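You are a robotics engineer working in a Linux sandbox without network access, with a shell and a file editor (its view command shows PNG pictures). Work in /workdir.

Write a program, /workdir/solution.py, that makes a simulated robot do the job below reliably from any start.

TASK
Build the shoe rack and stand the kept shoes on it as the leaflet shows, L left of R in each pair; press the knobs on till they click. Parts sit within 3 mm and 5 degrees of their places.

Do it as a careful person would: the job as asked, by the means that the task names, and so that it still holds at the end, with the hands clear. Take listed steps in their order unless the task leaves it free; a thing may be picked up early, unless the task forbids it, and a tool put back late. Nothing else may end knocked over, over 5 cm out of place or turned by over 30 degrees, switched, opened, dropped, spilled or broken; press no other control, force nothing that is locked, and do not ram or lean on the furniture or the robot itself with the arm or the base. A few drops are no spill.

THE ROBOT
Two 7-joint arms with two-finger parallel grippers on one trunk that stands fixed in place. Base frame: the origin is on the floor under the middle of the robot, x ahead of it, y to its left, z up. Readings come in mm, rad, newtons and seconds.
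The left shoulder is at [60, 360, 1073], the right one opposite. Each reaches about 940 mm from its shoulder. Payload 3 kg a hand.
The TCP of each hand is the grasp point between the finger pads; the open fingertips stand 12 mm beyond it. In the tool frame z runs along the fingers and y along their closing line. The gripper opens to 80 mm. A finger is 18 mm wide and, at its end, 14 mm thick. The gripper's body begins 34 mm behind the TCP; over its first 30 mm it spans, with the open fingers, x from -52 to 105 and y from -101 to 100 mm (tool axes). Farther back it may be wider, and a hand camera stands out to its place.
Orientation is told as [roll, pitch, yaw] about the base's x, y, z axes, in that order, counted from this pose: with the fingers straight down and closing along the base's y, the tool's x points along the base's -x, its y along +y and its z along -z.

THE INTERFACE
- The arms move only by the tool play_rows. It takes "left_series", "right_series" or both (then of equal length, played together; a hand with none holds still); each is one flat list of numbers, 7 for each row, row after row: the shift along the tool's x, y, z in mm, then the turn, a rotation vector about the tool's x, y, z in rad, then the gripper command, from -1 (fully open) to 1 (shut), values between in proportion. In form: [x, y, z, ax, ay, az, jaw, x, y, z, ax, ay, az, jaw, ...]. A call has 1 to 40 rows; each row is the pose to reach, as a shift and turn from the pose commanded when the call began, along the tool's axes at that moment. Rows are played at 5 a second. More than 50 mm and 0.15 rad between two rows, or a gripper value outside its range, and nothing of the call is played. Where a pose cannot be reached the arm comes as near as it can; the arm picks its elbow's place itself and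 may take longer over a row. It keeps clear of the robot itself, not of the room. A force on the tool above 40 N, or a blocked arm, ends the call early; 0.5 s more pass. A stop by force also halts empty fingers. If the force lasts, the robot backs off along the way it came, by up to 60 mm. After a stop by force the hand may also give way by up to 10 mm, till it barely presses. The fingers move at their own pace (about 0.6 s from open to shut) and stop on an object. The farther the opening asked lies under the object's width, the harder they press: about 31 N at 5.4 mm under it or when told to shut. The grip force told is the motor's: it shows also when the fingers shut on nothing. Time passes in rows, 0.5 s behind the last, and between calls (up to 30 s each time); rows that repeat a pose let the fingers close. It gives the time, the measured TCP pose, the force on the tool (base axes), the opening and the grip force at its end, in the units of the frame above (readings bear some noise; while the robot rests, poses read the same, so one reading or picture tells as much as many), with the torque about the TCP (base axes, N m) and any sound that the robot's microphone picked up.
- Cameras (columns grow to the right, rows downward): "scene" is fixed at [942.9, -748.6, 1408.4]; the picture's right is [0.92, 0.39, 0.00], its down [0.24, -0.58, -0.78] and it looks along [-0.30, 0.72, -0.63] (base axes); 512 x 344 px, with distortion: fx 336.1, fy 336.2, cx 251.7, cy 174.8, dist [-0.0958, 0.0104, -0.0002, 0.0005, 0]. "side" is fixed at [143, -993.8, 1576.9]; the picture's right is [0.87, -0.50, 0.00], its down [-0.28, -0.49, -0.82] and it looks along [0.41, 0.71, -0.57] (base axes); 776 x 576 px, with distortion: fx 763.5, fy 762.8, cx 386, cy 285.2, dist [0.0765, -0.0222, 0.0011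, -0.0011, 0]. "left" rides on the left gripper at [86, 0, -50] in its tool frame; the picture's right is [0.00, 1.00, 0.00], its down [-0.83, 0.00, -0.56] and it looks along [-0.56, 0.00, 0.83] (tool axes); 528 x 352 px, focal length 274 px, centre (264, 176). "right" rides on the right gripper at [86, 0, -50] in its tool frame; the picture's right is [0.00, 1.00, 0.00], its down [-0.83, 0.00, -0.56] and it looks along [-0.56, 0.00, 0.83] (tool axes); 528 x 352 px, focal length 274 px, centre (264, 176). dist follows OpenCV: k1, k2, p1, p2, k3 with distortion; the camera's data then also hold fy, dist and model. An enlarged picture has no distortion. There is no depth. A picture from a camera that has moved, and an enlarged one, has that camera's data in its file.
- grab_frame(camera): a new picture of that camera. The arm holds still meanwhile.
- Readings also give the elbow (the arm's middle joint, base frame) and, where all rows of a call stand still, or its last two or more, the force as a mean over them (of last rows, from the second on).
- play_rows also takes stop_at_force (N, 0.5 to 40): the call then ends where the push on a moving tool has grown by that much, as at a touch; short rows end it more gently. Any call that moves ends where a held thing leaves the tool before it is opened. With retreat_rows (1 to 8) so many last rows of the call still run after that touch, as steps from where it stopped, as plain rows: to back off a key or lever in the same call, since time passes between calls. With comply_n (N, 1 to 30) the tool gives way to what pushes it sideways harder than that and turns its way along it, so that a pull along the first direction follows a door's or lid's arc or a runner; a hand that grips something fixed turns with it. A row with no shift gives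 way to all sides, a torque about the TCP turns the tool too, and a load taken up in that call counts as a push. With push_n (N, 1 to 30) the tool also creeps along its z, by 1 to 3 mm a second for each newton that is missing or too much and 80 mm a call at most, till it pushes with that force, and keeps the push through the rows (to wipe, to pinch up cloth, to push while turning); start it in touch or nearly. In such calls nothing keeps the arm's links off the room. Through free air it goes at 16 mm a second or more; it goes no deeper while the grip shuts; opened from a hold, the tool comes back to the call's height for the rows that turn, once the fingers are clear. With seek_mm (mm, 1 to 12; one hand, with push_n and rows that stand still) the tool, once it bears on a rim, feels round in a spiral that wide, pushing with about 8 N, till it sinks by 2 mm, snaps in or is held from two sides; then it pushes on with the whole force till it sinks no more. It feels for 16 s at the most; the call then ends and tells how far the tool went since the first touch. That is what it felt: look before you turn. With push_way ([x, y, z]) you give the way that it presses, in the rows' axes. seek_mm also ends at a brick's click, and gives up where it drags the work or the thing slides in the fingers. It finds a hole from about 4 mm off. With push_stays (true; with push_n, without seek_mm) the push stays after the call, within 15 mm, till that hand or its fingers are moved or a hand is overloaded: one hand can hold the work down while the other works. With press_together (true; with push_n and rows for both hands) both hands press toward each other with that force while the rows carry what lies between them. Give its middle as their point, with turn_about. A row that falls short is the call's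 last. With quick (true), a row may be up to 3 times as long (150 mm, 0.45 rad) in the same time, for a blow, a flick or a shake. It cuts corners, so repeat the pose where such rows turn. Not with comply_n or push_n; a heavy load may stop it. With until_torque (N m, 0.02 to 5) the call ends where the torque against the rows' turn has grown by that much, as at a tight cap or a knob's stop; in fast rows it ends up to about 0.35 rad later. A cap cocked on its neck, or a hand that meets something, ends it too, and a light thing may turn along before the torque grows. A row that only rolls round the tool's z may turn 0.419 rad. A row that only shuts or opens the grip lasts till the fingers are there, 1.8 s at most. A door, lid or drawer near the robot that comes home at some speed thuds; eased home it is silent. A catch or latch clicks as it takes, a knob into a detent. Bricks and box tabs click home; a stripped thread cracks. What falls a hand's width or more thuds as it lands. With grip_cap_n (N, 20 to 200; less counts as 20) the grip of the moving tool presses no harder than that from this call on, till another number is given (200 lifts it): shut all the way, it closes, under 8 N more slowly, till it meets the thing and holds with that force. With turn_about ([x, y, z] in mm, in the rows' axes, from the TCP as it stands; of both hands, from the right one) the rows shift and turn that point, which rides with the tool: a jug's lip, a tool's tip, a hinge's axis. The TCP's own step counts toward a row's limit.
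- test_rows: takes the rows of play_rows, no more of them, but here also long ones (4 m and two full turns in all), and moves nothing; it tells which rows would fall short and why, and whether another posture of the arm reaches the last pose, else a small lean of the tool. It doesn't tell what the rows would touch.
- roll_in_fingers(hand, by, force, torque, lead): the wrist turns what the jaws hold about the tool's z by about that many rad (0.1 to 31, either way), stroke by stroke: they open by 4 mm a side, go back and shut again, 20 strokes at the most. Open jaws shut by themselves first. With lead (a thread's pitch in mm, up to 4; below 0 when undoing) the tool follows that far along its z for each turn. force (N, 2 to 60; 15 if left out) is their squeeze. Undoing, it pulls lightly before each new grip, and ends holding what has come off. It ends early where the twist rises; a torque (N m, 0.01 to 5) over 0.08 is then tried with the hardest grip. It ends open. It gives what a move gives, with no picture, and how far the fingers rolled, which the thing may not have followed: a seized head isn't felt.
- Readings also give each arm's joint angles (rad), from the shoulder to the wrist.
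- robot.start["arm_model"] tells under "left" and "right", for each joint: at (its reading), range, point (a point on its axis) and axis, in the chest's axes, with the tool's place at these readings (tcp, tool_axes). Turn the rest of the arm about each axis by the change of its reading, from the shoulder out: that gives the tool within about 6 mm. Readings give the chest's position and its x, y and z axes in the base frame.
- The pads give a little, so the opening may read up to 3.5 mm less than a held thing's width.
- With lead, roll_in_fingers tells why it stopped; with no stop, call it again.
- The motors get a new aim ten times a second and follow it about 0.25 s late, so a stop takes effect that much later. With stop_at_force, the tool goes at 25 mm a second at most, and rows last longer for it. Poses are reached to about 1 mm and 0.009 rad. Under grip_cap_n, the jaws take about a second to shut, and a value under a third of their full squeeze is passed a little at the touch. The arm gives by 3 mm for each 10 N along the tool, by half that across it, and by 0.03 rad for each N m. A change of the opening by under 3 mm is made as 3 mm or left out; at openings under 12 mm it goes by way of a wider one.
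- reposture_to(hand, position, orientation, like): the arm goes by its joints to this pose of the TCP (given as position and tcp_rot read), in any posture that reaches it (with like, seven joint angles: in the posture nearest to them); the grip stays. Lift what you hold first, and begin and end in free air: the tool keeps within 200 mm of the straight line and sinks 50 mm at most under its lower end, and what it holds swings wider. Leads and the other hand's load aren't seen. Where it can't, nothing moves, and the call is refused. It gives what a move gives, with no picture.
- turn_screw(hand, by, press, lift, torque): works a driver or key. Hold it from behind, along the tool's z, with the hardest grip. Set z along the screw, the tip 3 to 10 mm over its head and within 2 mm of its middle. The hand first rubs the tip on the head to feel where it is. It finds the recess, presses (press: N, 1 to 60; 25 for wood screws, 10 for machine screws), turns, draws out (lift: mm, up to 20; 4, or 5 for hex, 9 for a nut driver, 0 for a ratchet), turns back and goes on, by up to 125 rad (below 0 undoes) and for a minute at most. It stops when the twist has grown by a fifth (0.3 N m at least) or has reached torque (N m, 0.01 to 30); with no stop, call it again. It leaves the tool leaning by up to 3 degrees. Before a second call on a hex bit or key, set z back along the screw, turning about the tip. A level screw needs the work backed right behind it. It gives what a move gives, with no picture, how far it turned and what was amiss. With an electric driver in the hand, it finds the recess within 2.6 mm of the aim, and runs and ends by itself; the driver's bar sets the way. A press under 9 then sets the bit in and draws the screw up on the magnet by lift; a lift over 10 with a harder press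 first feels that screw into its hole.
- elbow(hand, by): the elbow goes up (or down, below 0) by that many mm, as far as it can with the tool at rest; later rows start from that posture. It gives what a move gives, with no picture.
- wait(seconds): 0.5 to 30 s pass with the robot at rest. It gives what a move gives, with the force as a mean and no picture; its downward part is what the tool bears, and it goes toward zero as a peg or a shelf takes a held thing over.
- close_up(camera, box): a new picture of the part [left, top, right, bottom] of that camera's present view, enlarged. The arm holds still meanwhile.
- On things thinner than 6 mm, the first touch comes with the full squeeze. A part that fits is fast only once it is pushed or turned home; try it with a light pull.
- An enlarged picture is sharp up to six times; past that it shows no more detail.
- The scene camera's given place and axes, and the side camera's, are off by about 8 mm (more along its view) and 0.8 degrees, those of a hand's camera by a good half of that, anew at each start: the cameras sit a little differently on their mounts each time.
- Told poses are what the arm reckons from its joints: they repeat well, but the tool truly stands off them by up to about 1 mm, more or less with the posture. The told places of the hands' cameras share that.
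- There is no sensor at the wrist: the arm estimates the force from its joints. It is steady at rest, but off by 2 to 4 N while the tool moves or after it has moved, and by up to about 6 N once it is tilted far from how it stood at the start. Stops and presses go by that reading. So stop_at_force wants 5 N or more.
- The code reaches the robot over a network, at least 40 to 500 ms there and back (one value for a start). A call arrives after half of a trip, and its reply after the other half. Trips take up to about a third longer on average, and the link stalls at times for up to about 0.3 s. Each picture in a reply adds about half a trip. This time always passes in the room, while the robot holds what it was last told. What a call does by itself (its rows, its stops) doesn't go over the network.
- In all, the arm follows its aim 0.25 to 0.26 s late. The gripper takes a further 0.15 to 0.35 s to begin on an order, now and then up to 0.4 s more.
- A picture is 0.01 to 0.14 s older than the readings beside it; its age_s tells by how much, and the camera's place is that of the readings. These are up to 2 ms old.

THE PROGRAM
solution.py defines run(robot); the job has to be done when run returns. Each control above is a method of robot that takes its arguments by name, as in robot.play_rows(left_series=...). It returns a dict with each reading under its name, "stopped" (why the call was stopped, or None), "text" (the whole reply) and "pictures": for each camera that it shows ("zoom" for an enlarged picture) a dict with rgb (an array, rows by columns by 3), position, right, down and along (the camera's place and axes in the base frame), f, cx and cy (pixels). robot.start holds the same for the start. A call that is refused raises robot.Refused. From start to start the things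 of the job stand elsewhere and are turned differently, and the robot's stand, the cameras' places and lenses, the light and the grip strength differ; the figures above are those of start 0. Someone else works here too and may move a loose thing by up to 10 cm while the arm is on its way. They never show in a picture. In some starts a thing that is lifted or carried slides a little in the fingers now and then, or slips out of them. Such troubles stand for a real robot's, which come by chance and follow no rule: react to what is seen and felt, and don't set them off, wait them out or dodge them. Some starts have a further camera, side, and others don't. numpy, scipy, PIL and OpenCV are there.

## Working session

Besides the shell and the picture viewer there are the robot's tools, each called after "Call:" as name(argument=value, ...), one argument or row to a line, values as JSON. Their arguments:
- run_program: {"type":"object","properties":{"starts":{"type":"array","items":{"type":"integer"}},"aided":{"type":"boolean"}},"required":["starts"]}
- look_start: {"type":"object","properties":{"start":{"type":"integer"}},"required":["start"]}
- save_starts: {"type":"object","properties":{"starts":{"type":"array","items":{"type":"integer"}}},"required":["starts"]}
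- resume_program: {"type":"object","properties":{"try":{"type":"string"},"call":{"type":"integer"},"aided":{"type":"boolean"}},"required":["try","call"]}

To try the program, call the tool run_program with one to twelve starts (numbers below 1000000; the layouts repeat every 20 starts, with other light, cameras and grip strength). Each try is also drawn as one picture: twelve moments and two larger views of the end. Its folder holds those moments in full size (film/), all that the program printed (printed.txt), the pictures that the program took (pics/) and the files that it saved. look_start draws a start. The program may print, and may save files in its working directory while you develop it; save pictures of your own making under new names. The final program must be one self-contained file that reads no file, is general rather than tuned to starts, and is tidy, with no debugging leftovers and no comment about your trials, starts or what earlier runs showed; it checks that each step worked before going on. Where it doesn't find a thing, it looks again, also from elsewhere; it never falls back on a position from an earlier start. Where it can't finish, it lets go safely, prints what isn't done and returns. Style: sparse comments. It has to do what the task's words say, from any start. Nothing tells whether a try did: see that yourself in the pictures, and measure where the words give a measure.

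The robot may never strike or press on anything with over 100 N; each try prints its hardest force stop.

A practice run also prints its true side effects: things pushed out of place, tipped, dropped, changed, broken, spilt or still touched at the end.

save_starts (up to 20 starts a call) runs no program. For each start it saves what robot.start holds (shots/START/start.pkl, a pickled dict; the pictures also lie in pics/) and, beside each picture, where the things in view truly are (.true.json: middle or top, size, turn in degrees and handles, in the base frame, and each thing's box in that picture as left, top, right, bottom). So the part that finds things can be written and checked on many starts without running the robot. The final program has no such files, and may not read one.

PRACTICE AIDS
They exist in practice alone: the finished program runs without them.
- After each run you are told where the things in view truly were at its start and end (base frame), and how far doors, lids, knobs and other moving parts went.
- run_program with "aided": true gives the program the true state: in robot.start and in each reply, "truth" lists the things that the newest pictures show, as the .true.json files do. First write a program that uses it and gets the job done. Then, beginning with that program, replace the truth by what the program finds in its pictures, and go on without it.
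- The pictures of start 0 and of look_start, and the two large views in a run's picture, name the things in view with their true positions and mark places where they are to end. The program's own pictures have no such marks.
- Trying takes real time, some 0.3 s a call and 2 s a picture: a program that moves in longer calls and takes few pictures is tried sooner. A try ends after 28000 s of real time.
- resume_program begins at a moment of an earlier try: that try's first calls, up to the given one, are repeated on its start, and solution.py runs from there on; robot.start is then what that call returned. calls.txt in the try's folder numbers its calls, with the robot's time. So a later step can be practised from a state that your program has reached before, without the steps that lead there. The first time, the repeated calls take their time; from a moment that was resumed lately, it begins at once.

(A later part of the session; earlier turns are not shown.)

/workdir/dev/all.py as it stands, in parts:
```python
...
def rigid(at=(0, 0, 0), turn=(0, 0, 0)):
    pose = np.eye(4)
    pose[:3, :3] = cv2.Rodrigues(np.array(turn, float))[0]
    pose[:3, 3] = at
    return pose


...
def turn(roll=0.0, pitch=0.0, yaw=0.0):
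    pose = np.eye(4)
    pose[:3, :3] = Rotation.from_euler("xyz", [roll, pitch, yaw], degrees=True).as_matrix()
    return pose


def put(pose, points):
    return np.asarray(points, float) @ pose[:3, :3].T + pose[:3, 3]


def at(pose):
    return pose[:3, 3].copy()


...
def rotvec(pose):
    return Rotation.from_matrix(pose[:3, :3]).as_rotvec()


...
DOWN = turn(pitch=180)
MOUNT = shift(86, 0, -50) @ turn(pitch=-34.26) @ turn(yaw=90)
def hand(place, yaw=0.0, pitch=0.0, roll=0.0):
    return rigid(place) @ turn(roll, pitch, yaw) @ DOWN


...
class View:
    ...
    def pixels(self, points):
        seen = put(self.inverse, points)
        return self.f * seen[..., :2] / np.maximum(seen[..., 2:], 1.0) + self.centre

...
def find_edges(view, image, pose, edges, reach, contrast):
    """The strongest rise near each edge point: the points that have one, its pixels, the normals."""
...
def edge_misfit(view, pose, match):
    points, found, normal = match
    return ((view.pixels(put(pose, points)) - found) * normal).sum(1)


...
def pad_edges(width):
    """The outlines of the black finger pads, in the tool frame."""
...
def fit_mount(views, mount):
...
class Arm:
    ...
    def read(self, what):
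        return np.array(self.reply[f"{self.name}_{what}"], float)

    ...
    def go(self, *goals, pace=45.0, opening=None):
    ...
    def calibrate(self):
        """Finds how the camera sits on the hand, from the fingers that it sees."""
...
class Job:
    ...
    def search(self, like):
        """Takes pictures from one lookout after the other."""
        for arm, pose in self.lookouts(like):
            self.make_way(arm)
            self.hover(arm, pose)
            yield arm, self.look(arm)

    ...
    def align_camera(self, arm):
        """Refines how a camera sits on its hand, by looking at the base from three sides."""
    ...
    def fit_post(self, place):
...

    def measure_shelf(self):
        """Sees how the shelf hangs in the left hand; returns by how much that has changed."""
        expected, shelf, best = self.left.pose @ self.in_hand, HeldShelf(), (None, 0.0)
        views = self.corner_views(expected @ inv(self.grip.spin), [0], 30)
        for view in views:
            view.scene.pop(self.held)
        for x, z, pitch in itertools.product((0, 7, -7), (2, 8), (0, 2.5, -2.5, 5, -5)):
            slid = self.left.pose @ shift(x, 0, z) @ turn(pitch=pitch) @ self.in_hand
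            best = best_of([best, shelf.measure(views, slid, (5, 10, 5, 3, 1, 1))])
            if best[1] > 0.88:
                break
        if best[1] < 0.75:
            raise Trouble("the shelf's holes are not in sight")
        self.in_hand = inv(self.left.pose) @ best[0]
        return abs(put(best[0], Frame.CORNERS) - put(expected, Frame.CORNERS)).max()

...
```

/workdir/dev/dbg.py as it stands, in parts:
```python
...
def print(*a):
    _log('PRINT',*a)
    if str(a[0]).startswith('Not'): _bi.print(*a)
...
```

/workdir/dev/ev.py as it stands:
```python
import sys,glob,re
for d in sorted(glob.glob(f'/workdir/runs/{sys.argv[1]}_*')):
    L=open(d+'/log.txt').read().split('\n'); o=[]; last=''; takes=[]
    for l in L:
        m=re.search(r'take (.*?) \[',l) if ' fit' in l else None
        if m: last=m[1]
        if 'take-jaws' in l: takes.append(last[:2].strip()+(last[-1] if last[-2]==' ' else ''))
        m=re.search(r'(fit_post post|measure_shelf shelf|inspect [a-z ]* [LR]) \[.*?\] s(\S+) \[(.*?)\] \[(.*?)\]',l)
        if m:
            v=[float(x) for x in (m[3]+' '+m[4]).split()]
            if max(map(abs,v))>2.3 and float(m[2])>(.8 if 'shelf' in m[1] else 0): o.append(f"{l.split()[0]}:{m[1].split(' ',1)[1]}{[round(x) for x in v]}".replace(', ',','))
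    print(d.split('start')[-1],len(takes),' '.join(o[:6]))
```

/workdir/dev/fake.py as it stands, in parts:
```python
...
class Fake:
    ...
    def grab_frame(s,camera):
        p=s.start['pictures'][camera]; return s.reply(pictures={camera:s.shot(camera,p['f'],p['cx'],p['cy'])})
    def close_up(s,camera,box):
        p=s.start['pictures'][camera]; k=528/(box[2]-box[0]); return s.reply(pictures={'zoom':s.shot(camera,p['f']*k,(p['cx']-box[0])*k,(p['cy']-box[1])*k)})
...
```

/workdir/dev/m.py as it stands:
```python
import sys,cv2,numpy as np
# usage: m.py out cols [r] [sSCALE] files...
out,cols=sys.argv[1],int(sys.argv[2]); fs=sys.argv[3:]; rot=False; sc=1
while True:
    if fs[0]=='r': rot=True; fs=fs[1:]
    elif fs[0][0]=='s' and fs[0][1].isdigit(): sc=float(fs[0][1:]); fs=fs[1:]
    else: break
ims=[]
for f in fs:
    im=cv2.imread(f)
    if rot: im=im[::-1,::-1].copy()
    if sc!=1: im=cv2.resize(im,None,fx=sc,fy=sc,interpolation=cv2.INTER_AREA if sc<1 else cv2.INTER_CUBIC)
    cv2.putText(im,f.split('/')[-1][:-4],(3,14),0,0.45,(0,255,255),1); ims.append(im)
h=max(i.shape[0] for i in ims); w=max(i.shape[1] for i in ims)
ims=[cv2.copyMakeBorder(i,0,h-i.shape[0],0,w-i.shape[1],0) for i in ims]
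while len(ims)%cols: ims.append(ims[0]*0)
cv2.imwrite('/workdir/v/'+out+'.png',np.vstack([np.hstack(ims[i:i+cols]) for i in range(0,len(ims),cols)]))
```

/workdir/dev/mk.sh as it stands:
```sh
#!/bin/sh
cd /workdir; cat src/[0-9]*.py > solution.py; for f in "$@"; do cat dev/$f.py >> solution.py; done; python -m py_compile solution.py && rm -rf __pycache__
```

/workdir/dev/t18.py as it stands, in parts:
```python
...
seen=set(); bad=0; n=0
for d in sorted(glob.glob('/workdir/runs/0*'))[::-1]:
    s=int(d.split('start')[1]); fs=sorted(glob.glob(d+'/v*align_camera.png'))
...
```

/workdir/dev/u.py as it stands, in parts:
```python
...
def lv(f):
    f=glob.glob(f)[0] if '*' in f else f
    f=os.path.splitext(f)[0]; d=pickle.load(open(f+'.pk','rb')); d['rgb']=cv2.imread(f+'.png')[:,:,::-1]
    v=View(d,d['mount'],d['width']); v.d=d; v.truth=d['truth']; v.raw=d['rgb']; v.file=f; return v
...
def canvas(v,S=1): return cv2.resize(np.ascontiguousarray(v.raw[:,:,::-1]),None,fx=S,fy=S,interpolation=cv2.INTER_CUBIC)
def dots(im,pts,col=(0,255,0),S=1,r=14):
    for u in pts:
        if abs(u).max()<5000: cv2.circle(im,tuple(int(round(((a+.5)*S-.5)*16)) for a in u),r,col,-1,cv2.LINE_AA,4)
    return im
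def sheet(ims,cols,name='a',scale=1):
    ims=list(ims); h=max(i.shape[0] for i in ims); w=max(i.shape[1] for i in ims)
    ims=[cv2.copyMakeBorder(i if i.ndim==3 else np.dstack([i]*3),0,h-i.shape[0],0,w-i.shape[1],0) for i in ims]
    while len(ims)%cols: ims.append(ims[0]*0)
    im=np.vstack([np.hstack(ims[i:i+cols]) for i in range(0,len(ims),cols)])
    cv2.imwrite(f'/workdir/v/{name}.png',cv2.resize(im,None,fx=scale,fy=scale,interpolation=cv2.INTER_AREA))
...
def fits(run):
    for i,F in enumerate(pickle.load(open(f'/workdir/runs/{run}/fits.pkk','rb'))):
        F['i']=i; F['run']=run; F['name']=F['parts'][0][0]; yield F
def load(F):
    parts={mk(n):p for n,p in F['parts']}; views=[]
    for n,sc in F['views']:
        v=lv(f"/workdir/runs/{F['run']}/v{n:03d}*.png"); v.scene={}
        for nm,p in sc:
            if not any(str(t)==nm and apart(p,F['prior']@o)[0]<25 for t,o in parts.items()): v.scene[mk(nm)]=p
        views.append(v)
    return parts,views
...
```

```bash
cd /workdir/dev && cat > t20.py <<'E'
from u import *
import json
# all shelf carries: offset of the shelf in the hand at first measurement
for d in sorted(glob.glob('/workdir/runs/0*')):
    if not os.path.exists(d+'/fits.pkk'): continue
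    r=d.split('/')[-1]
    try: F=[f for f in fits(r) if 'measure_shelf' in f['who']]
    except Exception: continue
    if not F: continue
    n=F[0]['views'][0][0]; G=[f for f in F if f['views'][0][0]==n]; b=max(G,key=lambda f:f['share'])
    e=inv(G[0]['prior'])@b['pose']; g=[put(e,(s*79,0,0))-(s*79,0,0) for s in (1,-1)]
    print(r[:3],r[9:],f"{b['share']:.2f}",np.int32(np.round([g[0][1],g[0][2],g[1][2]])),end='; ')
E
python t20.py; cat fake.py | head -70
```

```text
019 1 0.97 [0 2 0]; 019 13 0.93 [ 0  2 -3]; 019 14 1.00 [18  1  2]; 019 18 0.92 [1 3 0]; 019 6 0.90 [-1 -1  1]; 020 14 1.00 [ 0 -1  3]; 020 6 0.94 [ 0 -1  3]; 021 40 1.00 [-1  1  3]; 021 42 1.00 [ 0 -1  1]; 021 43 1.00 [ 1 -2  3]; 021 44 1.00 [ -2  -5 -10]; 021 47 1.00 [0 3 2]; 021 52 0.98 [0 0 2]; 021 55 1.00 [-4  3  1]; 021 56 1.00 [1 3 0]; 021 58 0.97 [19  2  0]; 021 59 1.00 [0 2 0]; 022 62 1.00 [-1 -3  1]; 024 72 1.00 [-2  0  3]; 024 80 1.00 [ 0 -1  2]; 024 81 0.87 [-1  3 -1]; 024 82 0.99 [ 0 -1  2]; 024 83 0.91 [-2  1  3]; 024 84 0.91 [1 3 0]; 024 85 1.00 [0 0 1]; 024 86 0.56 [15  2  0]; 024 87 0.89 [0 6 0]; 024 88 0.99 [ 2  1 -2]; 024 89 0.79 [ 2 -9 -7]; 024 90 0.73 [11 -8 -8]; """offline stand-in: crude renderer + kinematics, only for catching logic errors"""
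from u import *
import time
def layout(s):
    th={}
    for c in ['scene','side','left','right']:
        for t in json.load(open(f'/workdir/shots/{s}/pics/000_{c}.true.json'))['things']: th[(t['name'],tuple(t['centre']))]=t
    W=[];n={}
    for t in th.values():
        k=t['name'].split()[-1]; n[k]=n.get(k,0)+1
        if k=='block': continue
        o={'base':Base,'shelf':Shelf,'post':Post,'knob':Knob}.get(k,lambda:Shoe(t['name'][8:],3-2*n[k]))()
        o.pose=tpose(t,k in('base','shelf'))@shift(z=16*(k=='post')); W.append(o)
    P=[o for o in W if o.kind=='post']
    if len(P)<4:
        P.sort(key=lambda o:o.pose[0,3]); o=Post(); o.pose=P[0].pose@shift(-75); W.append(o)
    return W
COL={'boot':(100,70,150),'strap shoe':(170,50,50),'trainer':(205,115,55),'knob':(65,115,75)}
def solids(o):
    wd=(235,180,125) if o.kind=='shelf' else (190,145,100)
    if isinstance(o,Frame):
        return [(box((x-12,x+12),(-134,134),(-18,-12.5)),wd) for x in(0,29,-29,58,-58)]+[(box((-74,74),(-134,134),(-22,-13)),(40,30,20))]+[(box((74*s,84*s),(-134,134),(-22,0)),wd) for s in(1,-1)]+[(box((-84,84),(134*s,160*s),(-22,0)),wd) for s in(1,-1)]
    return list(zip(o.boxes,[wd,(215,215,215),(180,125,75)]))
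V0=type('V0',(View,),{'__init__':View.__init__})
class Fake:
    class Refused(Exception): pass
    def __init__(s,st):
        s.start=pickle.load(open(f'/workdir/shots/{st}/start.pkl','rb')); s.W=layout(st); s.r={k:v for k,v in s.start.items() if k!='pictures'}; s.t=0
        s.P={n:Arm(s,n).pose for n in('left','right')}; s.w={n:79.9 for n in s.P}; s.h={}; s.calls=s.pics=0; s.hook=None
    def reply(s,**k):
        s.calls+=1
        for n,p in s.P.items():
            s.r[n+'_position']=at(p).round(1).tolist(); s.r[n+'_tcp_rot']=Rotation.from_matrix((p@DOWN)[:3,:3]).as_euler('xyz').round(3).tolist(); s.r[n+'_gripper_width']=s.w[n]
        return {**s.r,'stopped':None,'text':'','time_s':s.t,**k}
    def wait(s,seconds): return s.reply()
    def elbow(s,**k): return s.reply()
    def test_rows(s,**k): return s.reply()
    def play_rows(s,left_series=None,right_series=None,**k):
        n='left' if left_series else 'right'; rows=np.reshape(left_series or right_series,(-1,7)); p0=s.P[n]; last=np.eye(4); assert len(rows)<=40
        for r in rows:
            d=rigid(r[:3],r[3:6]); a=apart(last,d); assert a[0]<=50 and a[1]<8.59,a; last=d; s.P[n]=p0@d; s.t+=.2
            st=Arm(s,n).stretch(s.P[n])
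            if st>720: print('  !! stretch',round(st),sys._getframe(3).f_code.co_name); break
            w=40*(1-r[6])
            if n in s.h and w>s.w[n]:
                o=s.h.pop(n)[0]
                B=[b for b in s.W if b.kind=='base'][0].pose
                for l,pl in leaflet():
                    if l.kind==o.kind and apart(B@pl,o.pose)[0]<12: o.pose=at_height(level(o.pose),(B@pl)[2,3])
                if o.pose[2,3]<750: o.pose=at_height(level(o.pose),744)
                if s.hook: s.hook('release',o)
            if n not in s.h:
                if w<1 and s.w[n]>1:
                    for o in s.W:
                        q=put(inv(s.P[n])@o.pose,o.surface); q=q[(abs(q[:,0])<10)&(abs(q[:,1])<s.w[n]/2)&(q[:,2]>-5)&(q[:,2]<12)]
                        if len(q): s.h[n]=(o,inv(s.P[n])@o.pose); w=min(o.grips,key=lambda g:norm(put(o.pose,g.place)-at(s.P[n]))).width
                s.w[n]=w
            if n in s.h: s.h[n][0].pose=s.P[n]@s.h[n][1]
            ob=[o for o in s.W if o is not s.h.get(n,[0])[0]]
            for o in ob:
                q=put(o.pose,o.surface)
                if Hand(s.w[n]).gap(s.P[n],q)<(-5 if o.kind=='boot' else -1) and w>1: print('  !! hand hits',o,sys._getframe(3).f_code.co_name)
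        if s.hook:
            x=s.hook('move',n)
            if x: return s.reply(stopped=x)
        return s.reply(heard='snap' if 'push_n' in k else None)
    def shot(s,n,f,cx,cy):
        s.pics+=1; C=s.P[n]@MOUNT; pic=dict(position=at(C),right=C[:3,0],down=C[:3,1],along=C[:3,2],f=f,cx=cx,cy=cy,rgb=np.zeros((352,528,3),np.uint8)); v=V0(pic,MOUNT,s.w[n])
        im=pic['rgb']; im[:]=(165,140,100); Z=np.full((352,528),9e3); U=np.dstack([*np.meshgrid((np.arange(528)-v.centre[0])/f,(np.arange(352)-v.centre[1])/f),np.ones((352,528))])
        for o in s.W:
```

```bash
cd /workdir/dev && cat > t20.py <<'E'
from u import *
import re
o=[]
for d in sorted(glob.glob('/workdir/runs/0*')):
    fs=sorted(glob.glob(d+'/v*measure_shelf*.pk'))
    if not fs or not os.path.exists(d+'/joints.txt'): continue
    L=open(d+'/log.txt').read().split('\n'); i=[k for k,l in enumerate(L) if 'measure_shelf' in l][0]; n=int(L[i].split()[0])
    g=[l for l in L[:i] if 'take-jaws left' in l][-1]; f=float(re.search(r' w \S+ (\S+)',g)[1]); p0=np.array(eval(re.search(r'\[.*?\]',g)[0])); y0=float(re.findall(r'\[(.*?)\]',g)[1].split()[2])
    J=[l for l in open(d+'/joints.txt') if ' left ' in l[:18] and int(l.split()[0])<=n][-1]; p,r=[np.array(x.split(),float) for x in re.findall(r'\[(.*?)\]',J)[:2]]
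    T=[t for x in fs[:3] for t in pickle.load(open(x,'rb'))['truth'] if 'shelf' in t['name']][0]
    k=int(fs[0].split('/v')[-1][:3]); T0=[t for x in sorted(glob.glob(d+'/v*.pk'))[:k-1] for t in pickle.load(open(x,'rb'))['truth'] or [] if 'shelf' in t['name']][-1]
    a=put(turn(yaw=-y0),T0['centre']-p0); b=put(turn(yaw=-r[2]),T['centre']-p-.5)
    o.append((f,d[-11:].replace('_start',':'),p0[2],'along',round(b[0]-a[0]),'down',round(a[2]-b[2]-79*np.sin(np.radians(T['tilt']))),'tilt',T['tilt']))
for x in sorted(o): print(*x)
E
python t20.py; sed -i "s/takes.append(.*/takes.append(0)/" ev.py; python ev.py 024
```

```text
24.1 024:86 762.2 along 0 down 4 tilt 12
24.5 021:42 762.5 along 1 down 0 tilt 1
25.0 024:87 761.4 along 3 down 1 tilt 2
25.4 021:43 762.8 along 2 down 0 tilt 2
27.7 024:88 762.2 along 1 down 1 tilt 1
29.2 021:52 762.9 along 2 down -1 tilt 1
29.2 021:58 761.5 along 1 down 1 tilt 1
29.3 024:80 762.8 along 1 down 1 tilt 1
30.3 021:56 761.5 along 0 down 0 tilt 1
30.9 /020:6 761.6 along 0 down 1 tilt 1
31.2 022:62 762.6 along 0 down 2 tilt 1
31.3 024:72 762.4 along 0 down 0 tilt 1
32.0 024:84 761.4 along 2 down 0 tilt 1
32.4 021:47 761.6 along 3 down 0 tilt 1
32.4 024:90 763.1 along 2 down 6 tilt 11
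32.7 024:81 762.0 along 0 down 0 tilt 1
35.3 021:44 761.1 along 0 down 8 tilt 2
37.7 021:59 762.2 along 3 down 1 tilt 1
39.1 024:82 762.3 along 0 down 1 tilt 1
39.2 021:40 762.0 along 2 down 2 tilt 0
40.0 024:83 761.5 along 1 down 0 tilt 1
40.2 020:14 763.0 along 1 down -1 tilt 1
42.8 024:89 761.1 along 0 down 1 tilt 0
43.3 021:55 761.9 along 1 down -1 tilt 1
45.0 024:85 762.2 along 0 down 0 tilt 1
72 15 90:post[0,0,4,0,-2,0] 90:post[0,0,0,0,-3,0] 90:post[0,0,0,0,3,0] 90:post[0,0,-3,0,1,0] 128:post[0,0,-2,0,-1,0] 128:post[0,0,0,0,-3,0]
80 19 106:post[0,0,3,1,-1,0] 106:post[0,0,-2,0,4,0] 106:post[0,0,2,0,2,0] 106:post[0,0,-3,0,2,0] 106:post[0,0,-2,0,1,0] 106:post[0,0,-3,1,3,0]
81 18 192:shelf[-2,7,1,5,-1,-1] 192:shelf[-2,-7,1,0,-1,0] 192:shelf[-2,-7,0,3,-1,0] 192:shelf[-2,-7,7,0,-1,0] 196:shelf[0,0,3,0,0,0] 331:strap shoe R[2,4,0,0,0,3]
82 17 89:post[0,0,-4,0,-2,0] 89:post[0,0,0,0,-3,0] 89:post[0,0,0,0,-3,0] 89:post[0,0,0,0,-3,0] 89:post[0,0,0,0,3,0] 89:post[0,0,-4,0,1,0]
83 15 
84 19 89:post[0,0,0,0,3,0] 89:post[0,0,-2,0,0,0] 300:strap shoe L[3,1,0,0,0,-2] 416:trainer L[3,-2,0,0,0,-4]
85 16 127:post[0,-1,-4,0,0,0] 127:post[0,0,3,0,0,0] 127:post[0,0,0,0,3,0] 127:post[0,-1,-3,0,2,0] 322:strap shoe R[3,2,0,0,0,3]
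86 7 
87 16 264:shelf[-1,0,3,0,-2,0]
88 19 61:boot L[-2,2,0,0,0,3] 112:boot R[-3,-1,0,0,0,-2] 143:post[0,0,-3,0,-1,0] 143:post[0,0,2,0,3,0] 143:post[0,0,-3,0,2,0] 181:post[0,-1,3,0,0,0]
89 17 90:post[0,0,0,0,3,0] 90:post[0,0,-3,0,1,0] 98:post[0,0,-3,0,2,0] 98:post[0,0,2,0,2,0] 98:post[0,0,2,0,3,0] 98:post[0,0,-2,0,1,0]
90 19 100:post[0,0,-3,0,2,0] 100:post[0,0,0,0,3,0] 100:post[0,0,-4,0,1,0] 244:shelf[0,-1,-8,-3,0,0] 248:shelf[-1,-1,11,-2,0,0]
```

```bash
cd /workdir && dev/lg 024_start87 0 62 "rack|sight|align" | cut -c1-140 | awk 'NR<22'; cd dev; cat > t21.py <<'E'
from u import *
o=[]
for d in sorted(glob.glob('/workdir/runs/02[1-4]*')):
    fs=sorted(glob.glob(d+'/v*calibrate.png')); al=sorted(glob.glob(d+'/v*align_camera.png'))
    if len(fs)!=8: print(d,len(fs)); continue
    for k in (0,1):
        V=[lv(f) for f in fs[4*k+1:4*k+4]]; m0=V[0].d['mount']; m,s=fit_mount(V,m0)
        Z=[float(l.split(' z ')[1].split()[0]) for l in open(d+'/log.txt') if 'align_camera base' in l and 'spot' not in l]
        z=np.mean(Z[:3] if k==0 else Z[-3:])
        o.append((abs(z),d[-11:],k,round(s,2),at(m0)-at(MOUNT),at(m)-at(MOUNT),round(z,1),[v.width for v in V]))
for x in sorted(o,key=lambda x:-x[0])[:7]: print(*x[1:])
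print(np.percentile([x[3] for x in o],[0,10,50]),np.mean([x[6] for x in o]),np.std([x[6] for x in o]))
E
OMP_NUM_THREADS=1 python t21.py
```

```text
 16 fit0 spot_rack-identify base [10] s0.86 [6.8 0.3 -7.] [-0. 0.3 0.7] err [-0.7 0.2] z -7.3 yaw -0.3 tilt 0.3/0
 16 fit1 spot_rack-identify base [10] s0.43 [8.4 0.1 -10.1] [-0. 0. 0.8] err [29.9 0.] z -10.4 yaw -0.2 tilt 0.0/0
 16 fit2 spot_rack-identify base [10] s0.34 [7.3 0.1 -8.1] [-0. 0. 0.8] err [-29.2 -0.] z -8.4 yaw -0.2 tilt 0.0/0
 16 fit3 spot_rack-identify base [10] s0.86 [0. -0. -0.] [-0. 0.3 -0.] err [-0.7 0.2] z -7.3 yaw -0.3 tilt 0.3/0
 17 fit4 spot_rack-identify base [11] s0.78 [-8.2 8.2 -19.6] [0. -0. 0.9] err [-16. 445.9] z -19.9 yaw -62.6 tilt 0.0/0
 17 fit5 spot_rack-identify base [11] s0.56 [-9.1 -8.2 -24.] [-0. 0. 0.9] err [-17.6 413.5] z -24.2 yaw -62.6 tilt 0.0/0
 17 fit6 spot_rack-identify base [11] s0.61 [-8.7 -0.1 -21.7] [-0. -0. 0.8] err [-37. 468.3] z -22.0 yaw -62.7 tilt 0.0/0
 17 fit7 spot_rack-identify base [11] s0.78 [-0. 0. -0.1] [0. -0. -0.] err [-16. 446.] z -20.0 yaw -62.7 tilt 0.0/0
 18 fit8 spot_rack-identify base [12] s0.31 [6.6 0.1 -10.1] [0. 0. 0.7] err [-0.9 135.] z -10.3 yaw -0.3 tilt 0.0/0
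 18 fit9 spot_rack-identify base [12] s0.25 [6.7 0.1 -10.2] [0. 0. 0.7] err [28.2 135.] z -10.5 yaw -0.3 tilt 0.0/0
 18 fit10 spot_rack-identify base [12] s0.23 [5.1 0.1 -7.6] [-0. 0. 0.9] err [-31.3 135.] z -7.8 yaw -0.1 tilt 0.0/0
 18 fit11 spot_rack-identify base [12] s0.31 [0. -0. -0.] [0. -0. -0.] err [-0.9 135.] z -10.4 yaw -0.3 tilt 0.0/0
 22 fit12 spot_rack-identify base [14] s0.90 [6.2 -0.8 -7.] [-0. 0.2 0.8] err [-0.6 0.3] z -7.3 yaw -0.2 tilt 0.2/0
 22 fit13 spot_rack-identify base [14] s0.49 [7.9 -5.4 -10.2] [-0. 0. 0.8] err [30.1 -4.3] z -10.4 yaw -0.2 tilt 0.0/0
 22 fit14 spot_rack-identify base [14] s0.37 [6.4 0.1 -7.6] [0. 0. 0.8] err [-29.4 1.2] z -7.8 yaw -0.2 tilt 0.0/0
 22 fit15 spot_rack-identify base [14] s0.90 [0. -0. -0.] [-0. 0.2 -0.] err [-0.6 0.3] z -7.3 yaw -0.2 tilt 0.2/0
 23 fit16 spot_rack-identify base [15] s0.73 [-10.2 8. -18.6] [-0.1 -0. 0.9] err [-16.4 445.8] z -18.9 yaw -62.6 tilt 0.1/0
 23 fit17 spot_rack-identify base [15] s0.52 [-10.9 17.5 -20.2] [-0. 0. 0.9] err [5.1 425.1] z -20.4 yaw -62.6 tilt 0.0/0
 23 fit18 spot_rack-identify base [15] s0.57 [-10.7 -0.2 -20.1] [-0. -0. 0.9] err [-37.3 468.2] z -20.4 yaw -62.6 tilt 0.0/0
 23 fit19 spot_rack-identify base [15] s0.73 [-0. 0. -0.] [-0. -0. -0.] err [-16.4 445.8] z -18.9 yaw -62.6 tilt 0.1/0
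 24 fit20 spot_rack-identify base [16] s0.23 [8.1 0.1 -10.3] [-0. 0. 0.7] err [28.3 136.2] z -10.5 yaw -0.3 tilt 0.0/0
/workdir/runs/021_start43 16
/workdir/runs/023_start60 16
024_start87 0 0.84 [  4.   0. -11.] [  2.52  -0.5  -11.82] -6.4 [80.1, 80.1, 13.9]
021_start44 0 0.87 [ 5. -4. -8.] [ 5.32 -3.5  -9.74] -3.4 [80.0, 80.0, 13.9]
022_start61 1 0.76 [-7. -0.  2.] [-7.84  0.17  1.58] -2.1 [80.0, 80.0, 14.0]
024_start88 1 0.77 [-1.  3. -1.] [-1.96  3.33 -1.59] -2.0 [79.9, 79.9, 14.0]
024_start86 0 0.84 [ 4.  4. -3.] [ 3.28  1.9  -2.65] -2.0 [80.0, 80.0, 13.9]
024_start85 1 0.84 [10. -7. -7.] [ 8.89 -6.25 -7.19] -1.9 [80.1, 80.1, 14.1]
022_start62 1 0.8 [-4. -1. -2.] [-4.2  -0.58 -2.66] -1.8 [79.9, 79.9, 14.0]
[0.66 0.72 0.86] -1.2276315789473684 0.8092554544652246
```

```bash
cd /workdir && dev/lg 024_start87 0 140 "prepare-align|attempt-align|PRINT" | cut -c1-140;  dev/lg 021_start44 0 140 "prepare-align|attempt-align" | cut -c1-140 | head -3; cd dev; cat > t22.py <<'E'
from u import *
ims=[]
for r in ('024_start87','024_start83'):
    fs=sorted(glob.glob(f'/workdir/runs/{r}/v*calibrate.png'))
    V=[lv(f) for f in fs[1:4]]; m,s=fit_mount(V,V[0].d['mount']); print(at(m)-at(MOUNT),np.degrees(rotvec(inv(MOUNT)@m)),lv(fs[0]).f)
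    L=lv(sorted(glob.glob(f'/workdir/runs/{r}/v*fit_post.png'))[0]).d['mount']; print(at(L)-at(MOUNT),np.degrees(rotvec(inv(MOUNT)@L)))
    for v in V[1:]: ims.append(dots(canvas(v),v.pixels(put(v.camera@inv(m),pad_edges(v.width)[:,:3]))))
sheet(ims,2)
E
python t22.py
```

```text
 59 fit94 prepare-align_camera base [40] s1.00 [0. -0.5 -0.5] [0. 0.1 -0.] err [-1.4 -3.] z -7.1 yaw -0.3 tilt 0.2/0
 62 fit96 prepare-align_camera base [41] s0.96 [0. 0.1 -0.2] [-0.1 -0.1 -0.] err [-0.2 1.9] z -6.2 yaw -0.3 tilt 0.4/0
 64 fit98 prepare-align_camera base [42] s0.97 [0. -0. -0.1] [0. 0. -0.] err [0.7 -0.1] z -6.0 yaw -0.2 tilt 0.3/0
 68 fit100 prepare-align_camera base [43] s0.98 [0. 0. -0.2] [0.1 0.1 0.] err [0. 0.1] z -2.0 yaw -0.3 tilt 0.2/0
 71 fit102 prepare-align_camera base [44] s0.98 [0. -0.1 0.1] [0.1 0.1 0.] err [-0.6 0.1] z -0.5 yaw -0.3 tilt 0.4/0
 73 fit104 prepare-align_camera base [45] s1.00 [-0. 0. 0.] [-0. 0.1 -0.] err [-0.8 -0.4] z -0.9 yaw -0.4 tilt 0.3/0
 21 fit11 prepare-align_camera base [12] s1.00 [-0. -0.3 -0.8] [-0.2 -0. 0.] err [-0. 0.2] z -3.9 yaw 0.2 tilt 0.2/0
 24 fit13 prepare-align_camera base [13] s0.98 [-0. 0.3 0.1] [-0.2 0. -0.] err [-0.4 0.3] z -3.2 yaw 0.0 tilt 0.5/0
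 26 fit15 prepare-align_camera base [14] s0.93 [0. 0. -0.] [-0. 0.1 -0.] err [0.1 0.] z -3.0 yaw 0.1 tilt 0.3/0
[  2.52  -0.5  -11.82] [0.49 0.33 0.5 ] 274.5
[ 2.01  4.16 -0.56] [-0.43 -0.25  0.65]
[ 3.27 -3.21  2.82] [ 0.03 -0.08 -0.19] 274.5
[  2.97  -2.68 -11.15] [ 0.18 -0.01 -0.  ]
```

View /workdir/v/a.png

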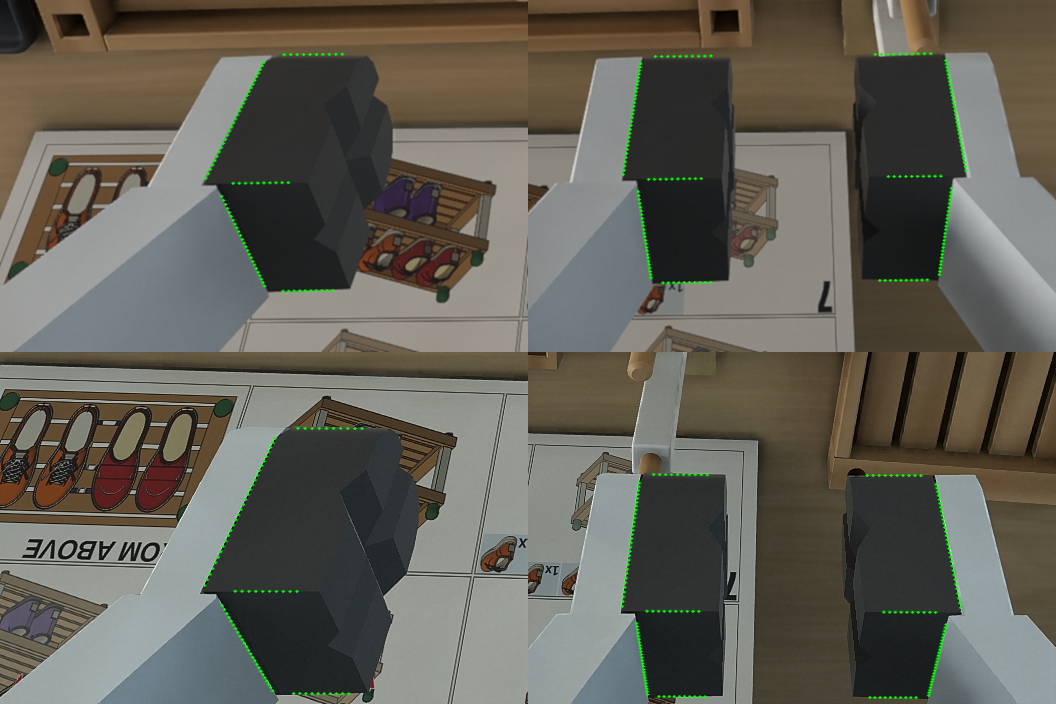

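```bash
cd /workdir/dev; head -3 ../runs/024_start87/joints.txt | cut -c1-60; cat > t22.py <<'E'
from u import *
for r,k in (('024_start87',0),('021_start44',0),('024_start83',1),('024_start83',0)):
    fs=sorted(glob.glob(f'/workdir/runs/{r}/v*calibrate.png'))[4*k:]
    V=[lv(f) for f in fs[1:4]]; m,s=fit_mount(V,V[0].d['mount']); print(r,k,at(m)-at(MOUNT),np.degrees(rotvec(inv(MOUNT)@m)),at(V[0].tool))
    for v in V:
        T=v.camera@inv(m); E=pad_edges(v.width); o=[]
        for a,b in ((0,30),(30,55),(55,65),(65,75),(75,85)):
            for q in (0,85):
                f=find_edges(v,v.grey,T,E[a+q:b+q],6,1.5); o.append(np.median(edge_misfit(v,T,f)) if len(f[0])>3 else np.nan)
        print(round(v.f),v.centre,np.array(o).round(1))
E
python t22.py; python m.py a 2 s0.7 ../runs/024_start87/v00[1-2]*.png ../runs/024_start83/v00[56]*.png
```

```text
1 play_ left [ 519  230 1100] [0 9 0] [  97  345 1397] [  7 
5 play_ left [ 519  230 1100] [ 0 10  0] [  97  345 1397] [ 
7 play_ left [ 519  230 1100] [ 0 10  0] [  97  345 1397] [ 
024_start87 0 [  2.52  -0.5  -11.82] [0.49 0.33 0.5 ] [ 521.81  229.96 1094.19]
1007 [-216.8 -202.2] [ 0.2  nan -0.4  nan  1.7  nan  0.6  nan -0.5  nan]
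1007 [ 743.8 -202.2] [ nan -0.1  nan -0.   nan  2.3  nan  0.3  nan  0.1]
966 [ 263.5 -187.1] [ 0.4 -0.1 -0.1  0.5  1.4  2.6  0.4  0.3 -0.3 -0. ]
021_start44 0 [ 5.32 -3.5  -9.74] [ 0.38 -0.31  0.07] [ 521.21  229.42 1097.57]
986 [-255.5 -226.8] [ 0.4  nan -0.2  nan  1.4  nan  0.4  nan -0.4  nan]
986 [ 703.5 -226.8] [ nan -0.1  nan  0.3  nan  0.8  nan -0.2  nan  0. ]
938 [ 219.1 -205.5] [-0.1 -0.5 -0.5  0.   1.2  0.9  0.3  0.3 -0.1 -0. ]
024_start83 1 [  2.83  -3.11 -11.32] [ 0.35  0.16 -0.22] [ 519.91 -229.74 1098.89]
1007 [-246.2 -202.2] [-0.   nan  0.   nan  2.3  nan  0.1  nan -0.   nan]
1007 [ 712.7 -202.2] [ nan  0.6  nan -0.2  nan  3.8  nan  0.3  nan -0.1]
960 [ 230.3 -184.7] [-0.2 -0.   0.1 -0.2  1.4 -1.6  0.2  0.1  0.1 -0.1]
024_start83 0 [ 3.27 -3.21  2.82] [ 0.03 -0.08 -0.19] [ 519.2   229.08 1100.16]
993 [-311.5 -285. ] [ 0.2  nan  0.   nan -0.   nan -0.1  nan -0.1  nan]
996 [ 773.4 -287.2] [ nan -0.1  nan  0.8  nan -0.7  nan -0.4  nan  0.4]
833 [ 230.1 -182.6] [-0.  -0.4 -0.4  0.1  0.4 -0.7 -0.3 -0.2 -0.1 -0. ]
```

View /workdir/v/a.png

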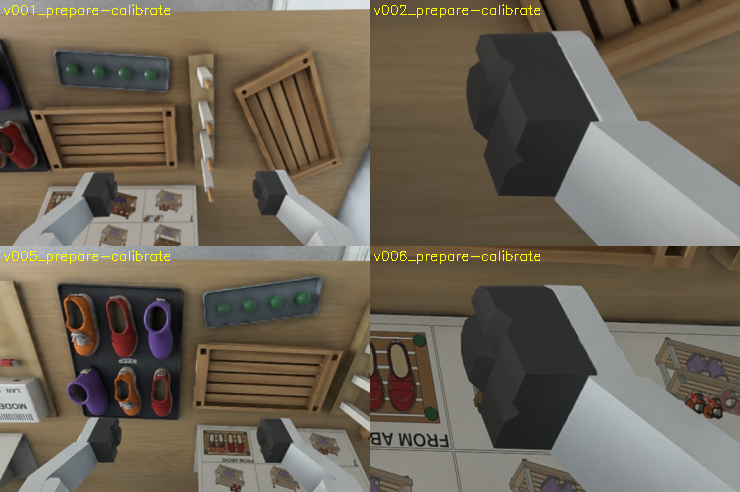

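Call:
save_starts(
  starts=[87,44,83],
)

```text
shots/87: start.pkl, pics/000_scene.true.json, pics/000_right.true.json, pics/000_left.true.json, pics/000_side.true.json
shots/44: start.pkl, pics/000_scene.true.json, pics/000_right.true.json, pics/000_left.true.json, pics/000_side.true.json
shots/83: start.pkl, pics/000_scene.true.json, pics/000_right.true.json, pics/000_left.true.json, pics/000_side.true.json
```

```bash
cd /workdir/dev; cat > t23.py <<'E'
from u import *
for s in sorted(map(int,os.listdir('/workdir/shots'))):
    d=pickle.load(open(f'/workdir/shots/{s}/start.pkl','rb')); o=[]
    for n in('left','right'):
        p=d['pictures'][n]; C=np.eye(4); C[:3,:3]=Rotation.from_matrix(np.transpose([p['right'],p['down'],p['along']])).as_matrix(); C[:3,3]=p['position']
        T=rigid(d[n+'_position'])@turn(*np.degrees(d[n+'_tcp_rot']))@DOWN; m=inv(T)@C
        o+=[*(at(m)-at(MOUNT)),*np.degrees(rotvec(inv(MOUNT)@m))]
    if s in(0,1,2,44,83,87) or max(map(abs,o))>.3: print(s,np.array(o),p['f'],p['cx'],p['cy'],p['rgb'].shape)
print({k:v for k,v in p.items() if k!='rgb'})
E
python t23.py
```

```text
0 [ 0.6  -0.7   0.2  -0.    0.01 -0.1  -0.1   0.43  0.1  -0.01 -0.05 -0.07] 274.5 264.0 176.0 (352, 528, 3)
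1 [-0.5   0.1   0.1  -0.03  0.   -0.11  0.7   0.1   0.2   0.03 -0.01 -0.06] 274.5 264.0 176.0 (352, 528, 3)
2 [-0.8  -0.21  0.3   0.09  0.03  0.02  0.6   0.4   0.2  -0.01  0.05  0.02] 274.5 264.0 176.0 (352, 528, 3)
3 [-0.7  -0.3   0.3   0.06  0.02 -0.03  0.5   0.3   0.33  0.06  0.06 -0.04] 274.5 264.0 176.0 (352, 528, 3)
4 [-0.1  -0.83  0.3   0.01 -0.11  0.01  0.2   0.5   0.13 -0.02 -0.07 -0.07] 274.5 264.0 176.0 (352, 528, 3)
5 [-0.2   0.8   0.2   0.02  0.08  0.03  0.5  -0.23  0.43  0.09  0.04  0.08] 274.5 264.0 176.0 (352, 528, 3)
6 [ 1.   -0.1   0.2   0.04 -0.09 -0.01 -0.6  -0.03  0.1   0.06 -0.07  0.02] 274.5 264.0 176.0 (352, 528, 3)
7 [-0.7  -0.1   0.4   0.02  0.04 -0.07  0.9   0.37  0.4   0.03 -0.02 -0.01] 274.5 264.0 176.0 (352, 528, 3)
8 [ 0.6   0.2   0.6  -0.02  0.01 -0.01  0.2  -0.53  0.4  -0.01 -0.03  0.07] 274.5 264.0 176.0 (352, 528, 3)
9 [ 0.7   0.3   0.1   0.04  0.02 -0.04  0.1  -0.07  0.1   0.04  0.05 -0.09] 274.5 264.0 176.0 (352, 528, 3)
10 [-0.65  0.7   0.39  0.09 -0.07  0.1   1.   -0.13  0.4   0.03 -0.11  0.14] 274.5 264.0 176.0 (352, 528, 3)
11 [-0.4   0.5   0.1  -0.05 -0.    0.08  0.7   0.3   0.5   0.   -0.01  0.08] 274.5 264.0 176.0 (352, 528, 3)
12 [ 1.    0.53  0.6   0.09 -0.01 -0.09  0.1  -0.5   0.6   0.1  -0.03 -0.07] 274.5 264.0 176.0 (352, 528, 3)
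13 [-0.4   0.    0.3  -0.01 -0.   -0.07  0.8  -0.03  0.07 -0.02 -0.04 -0.02] 274.5 264.0 176.0 (352, 528, 3)
14 [-0.1   0.3   0.2   0.03  0.02  0.06  0.6   0.07  0.    0.09 -0.07  0.16] 274.5 264.0 176.0 (352, 528, 3)
15 [-0.4   0.1   0.   -0.02  0.01 -0.12  0.8   0.1   0.2  -0.02  0.03 -0.13] 274.5 264.0 176.0 (352, 528, 3)
16 [ 0.15  0.7   0.19 -0.05 -0.    0.01  0.3  -0.2  -0.13 -0.02 -0.02  0.04] 274.5 264.0 176.0 (352, 528, 3)
17 [ 0.8   0.7   0.5   0.01  0.04  0.06  0.1  -0.9   0.23 -0.03 -0.    0.05] 274.5 264.0 176.0 (352, 528, 3)
18 [-0.2  -0.3   0.    0.11 -0.   -0.02  2.2   0.4   1.12  0.15  0.05 -0.07] 274.5 264.0 176.0 (352, 528, 3)
19 [ 0.1  -0.7   0.2  -0.01  0.01 -0.03  0.1   0.39  0.1  -0.02 -0.01 -0.01] 274.5 264.0 176.0 (352, 528, 3)
44 [-1.4  -0.5   2.1   0.1   0.03 -0.03  0.2   0.57 -0.1   0.13  0.05  0.02] 274.5 264.0 176.0 (352, 528, 3)
83 [ 0.8  -0.67 -0.2   0.16 -0.01 -0.06 -0.4   0.2   0.33  0.17 -0.05 -0.05] 274.5 264.0 176.0 (352, 528, 3)
87 [-2.3  -0.03  5.5   0.04 -0.03  0.05 -0.1  -0.4   0.    0.04  0.02 -0.02] 274.5 264.0 176.0 (352, 528, 3)
{'position': array([ 519.9, -292.5, 1149.5]), 'right': array([-0.,  1.,  0.]), 'down': array([0.83, 0.  , 0.56]), 'along': array([ 0.56,  0.  , -0.83]), 'f': 274.5, 'cx': 264.0, 'cy': 176.0, 'age_s': 0.019}
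```

```bash
cd /workdir; ls runs/005_start18 runs/004_start3 runs/006_start6 | head -50 | tr '\n' ' '; sed -n 1,25p dev/dbg0.py | cut -c1-200; grep -n "def \|pickle" dev/lib0.py | head -30
```

```text
runs/004_start3: base.pkl base.png base_fl.pkl base_fl.png base_low.pkl base_low.png base_nl.pkl base_nl.png base_nr.pkl base_nr.png calls.txt film film.png finger.pkl finger.png finger_shut.pkl finger_shut.png knob.pkl knob.png leaf.pkl leaf.png leaf_fin.pkl leaf_fin.png leaf_p2.pkl leaf_p2.png leaf_p3.pkl leaf_p3.png leaf_p4.pkl leaf_p4.png leaf_top.pkl leaf_top.png pics post.pkl post.png post_low.pkl post_low.png printed.txt shelf.pkl shelf.png shelf_c.pkl shelf_c.png shelf_c2.pkl shelf_c2.png shut.pkl shut.png solution.py  runs/005_start18: L00.pkl 

# DEBUG
import pickle as _pk, sys as _sys
_N=[0]; _TR=[None]
_vi=View.__init__
def _vinit(self,picture,mount,width):
    _vi(self,picture,mount,width); _N[0]+=1; self.n=_N[0]
    f=_sys._getframe(2); tag=f.f_code.co_name
    if tag.startswith('<'): tag=f.f_back.f_code.co_name
    tag=globals().get('_TAG') or tag
    d={k:v for k,v in picture.items() if k!='rgb'}; d.update(mount=mount,width=width,truth=_TR[0])
    _pk.dump(d,open(f'v{_N[0]:03d}_{tag}.pk','wb')); cv2.imwrite(f'v{_N[0]:03d}_{tag}.png',np.asarray(picture['rgb'])[:,:,::-1])
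View.__init__=_vinit
class _Spy:
    def __init__(s,r): s._r=r; s.start=r.start; s.Refused=r.Refused; s.n=0; _TR[0]=r.start.get('truth')
    def __getattr__(s,k):
        def call(**kw):
            r=getattr(s._r,k)(**kw); s.n+=1
            if r.get('truth'): _TR[0]=r['truth']
            return r
        return call
1:import numpy as np, pickle, cv2
5:def ori(yaw=0,pitch=0,roll=0):
8:    def __init__(s,robot,name,st):
11:    def p(s): return np.array(s.st['r'][s.name+'_position'])
13:    def R(s): return Rot.from_euler('xyz',s.st['r'][s.name+'_tcp_rot']).as_matrix()@DOWN
14:    def go(s,p=None,R=None,jaw=None,step=40,hold=0,**kw):
27:    def cam_to(s,c,R):
29:    def zoom(s,X,size,name):
36:    def grab(s,name):
38:def save(pic,name):
39:    cv2.imwrite(name+'.png',pic['rgb'][:,:,::-1]); pickle.dump(pic,open(name+'.pkl','wb'))
40:def truth(r,name): return [t for t in r['truth'] if name in t['name']]
```

```bash
cd /workdir; cat > dev/x21.py <<'E'

def run(robot):
    J=Job(robot)
    for arm in J.arms:
        for yaw,p in ((0,(520,230,1100)),(-60,(560,200,1050)),(40,(600,300,1000)),(0,(500,330,1100))):
            arm.go(hand((p[0],p[1]*arm.side,p[2]),yaw*arm.side,0)); P=arm.pose
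            r=robot.grab_frame(camera=arm.name) if yaw else robot.close_up(camera=arm.name,box=[0,0,264,176]); pic=list(r['pictures'].values())[0]
            print(arm.name,(put(inv(P),pic['position'])-at(MOUNT)).round(2),at(P),r.get(arm.name+'_position'))
    print(list(r),list(r['pictures']))
E
dev/mk.sh x21
```

```text
(no output)
```

Call:
run_program(
  starts=[44],
  aided=true,
)

```text
start 44: the program ran to its end; ended at 31 s after 16 calls; force stops 0; side effects: none; picture: runs/026_start44/film.png
truly, at the start (base frame, mm): shoe rack base middle [699.0, 68.0, 757.0], turned -90.0 degrees; slatted rack shelf middle [710.0, 480.0, 751.0], turned 105.0 degrees; rack post middle [544.0, 280.0, 823.0], turned -88.0 degrees; rack post middle [619.0, 283.0, 823.0], turned -88.0 degrees; rack post middle [694.0, 285.0, 823.0], turned -88.0 degrees; rack post middle [769.0, 288.0, 823.0], turned -88.0 degrees; toddler boot middle [745.0, -344.0, 784.0], turned -86.0 degrees; toddler boot middle [584.0, -176.0, 784.0], turned -93.0 degrees; toddler strap shoe middle [583.0, -260.0, 767.0], turned -87.0 degrees; toddler strap shoe middle [746.0, -177.0, 767.0], turned -92.0 degrees; toddler trainer middle [583.0, -343.0, 774.0], turned -94.0 degrees; toddler trainer middle [745.0, -260.0, 774.0], turned -88.0 degrees; rack knob middle [548.0, 122.0, 756.0], turned 90.0 degrees; rack knob middle [548.0, 68.0, 756.0], turned 90.0 degrees; rack knob middle [547.0, 14.0, 756.0], turned 90.0 degrees; rack knob middle [547.0, -40.0, 756.0], turned 90.0 degrees
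truly, at the end (base frame, mm): shoe rack base middle [699.0, 68.0, 757.0], turned -90.0 degrees; slatted rack shelf middle [710.0, 480.0, 751.0], turned 105.0 degrees; rack post middle [544.0, 280.0, 823.0], turned -88.0 degrees; rack post middle [619.0, 283.0, 823.0], turned -88.0 degrees; rack post middle [694.0, 285.0, 823.0], turned -88.0 degrees; rack post middle [769.0, 288.0, 823.0], turned -88.0 degrees; toddler boot middle [745.0, -344.0, 784.0], turned -86.0 degrees; toddler boot middle [584.0, -176.0, 784.0], turned -93.0 degrees; toddler strap shoe middle [583.0, -260.0, 767.0], turned -87.0 degrees; toddler strap shoe middle [746.0, -177.0, 767.0], turned -92.0 degrees; toddler trainer middle [583.0, -343.0, 774.0], turned -94.0 degrees; toddler trainer middle [745.0, -260.0, 774.0], turned -88.0 degrees; rack knob middle [548.0, 122.0, 756.0], turned 90.0 degrees; rack knob middle [548.0, 68.0, 756.0], turned 90.0 degrees; rack knob middle [547.0, 14.0, 756.0], turned 90.0 degrees; rack knob middle [547.0, -40.0, 756.0], turned 90.0 degrees
left [-1.6 -0.3  2. ] [ 519.5  229.9 1100.2] None
left [-1.78  0.07  1.95] [ 560.8  200.  1049.8] None
left [-0.88 -0.98  2.06] [599.7 300.  999.8] None
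left [-1.49 -0.53  2.16] [ 500.   329.9 1100.4] None
right [0.4  0.27 0.4 ] [ 520.1 -230.  1100.3] None
right [-0.3   0.39  0.07] [ 560.3 -200.  1050.3] None
right [0.52 0.65 0.33] [ 600.5 -300.3 1000.4] None
right [0.5  0.53 0.5 ] [ 500.1 -329.7 1100.2] None
['stopped', 'text', '2.00 times; it has an f, cx and cy of its own', 'truth', 'pictures'] ['zoom']
```

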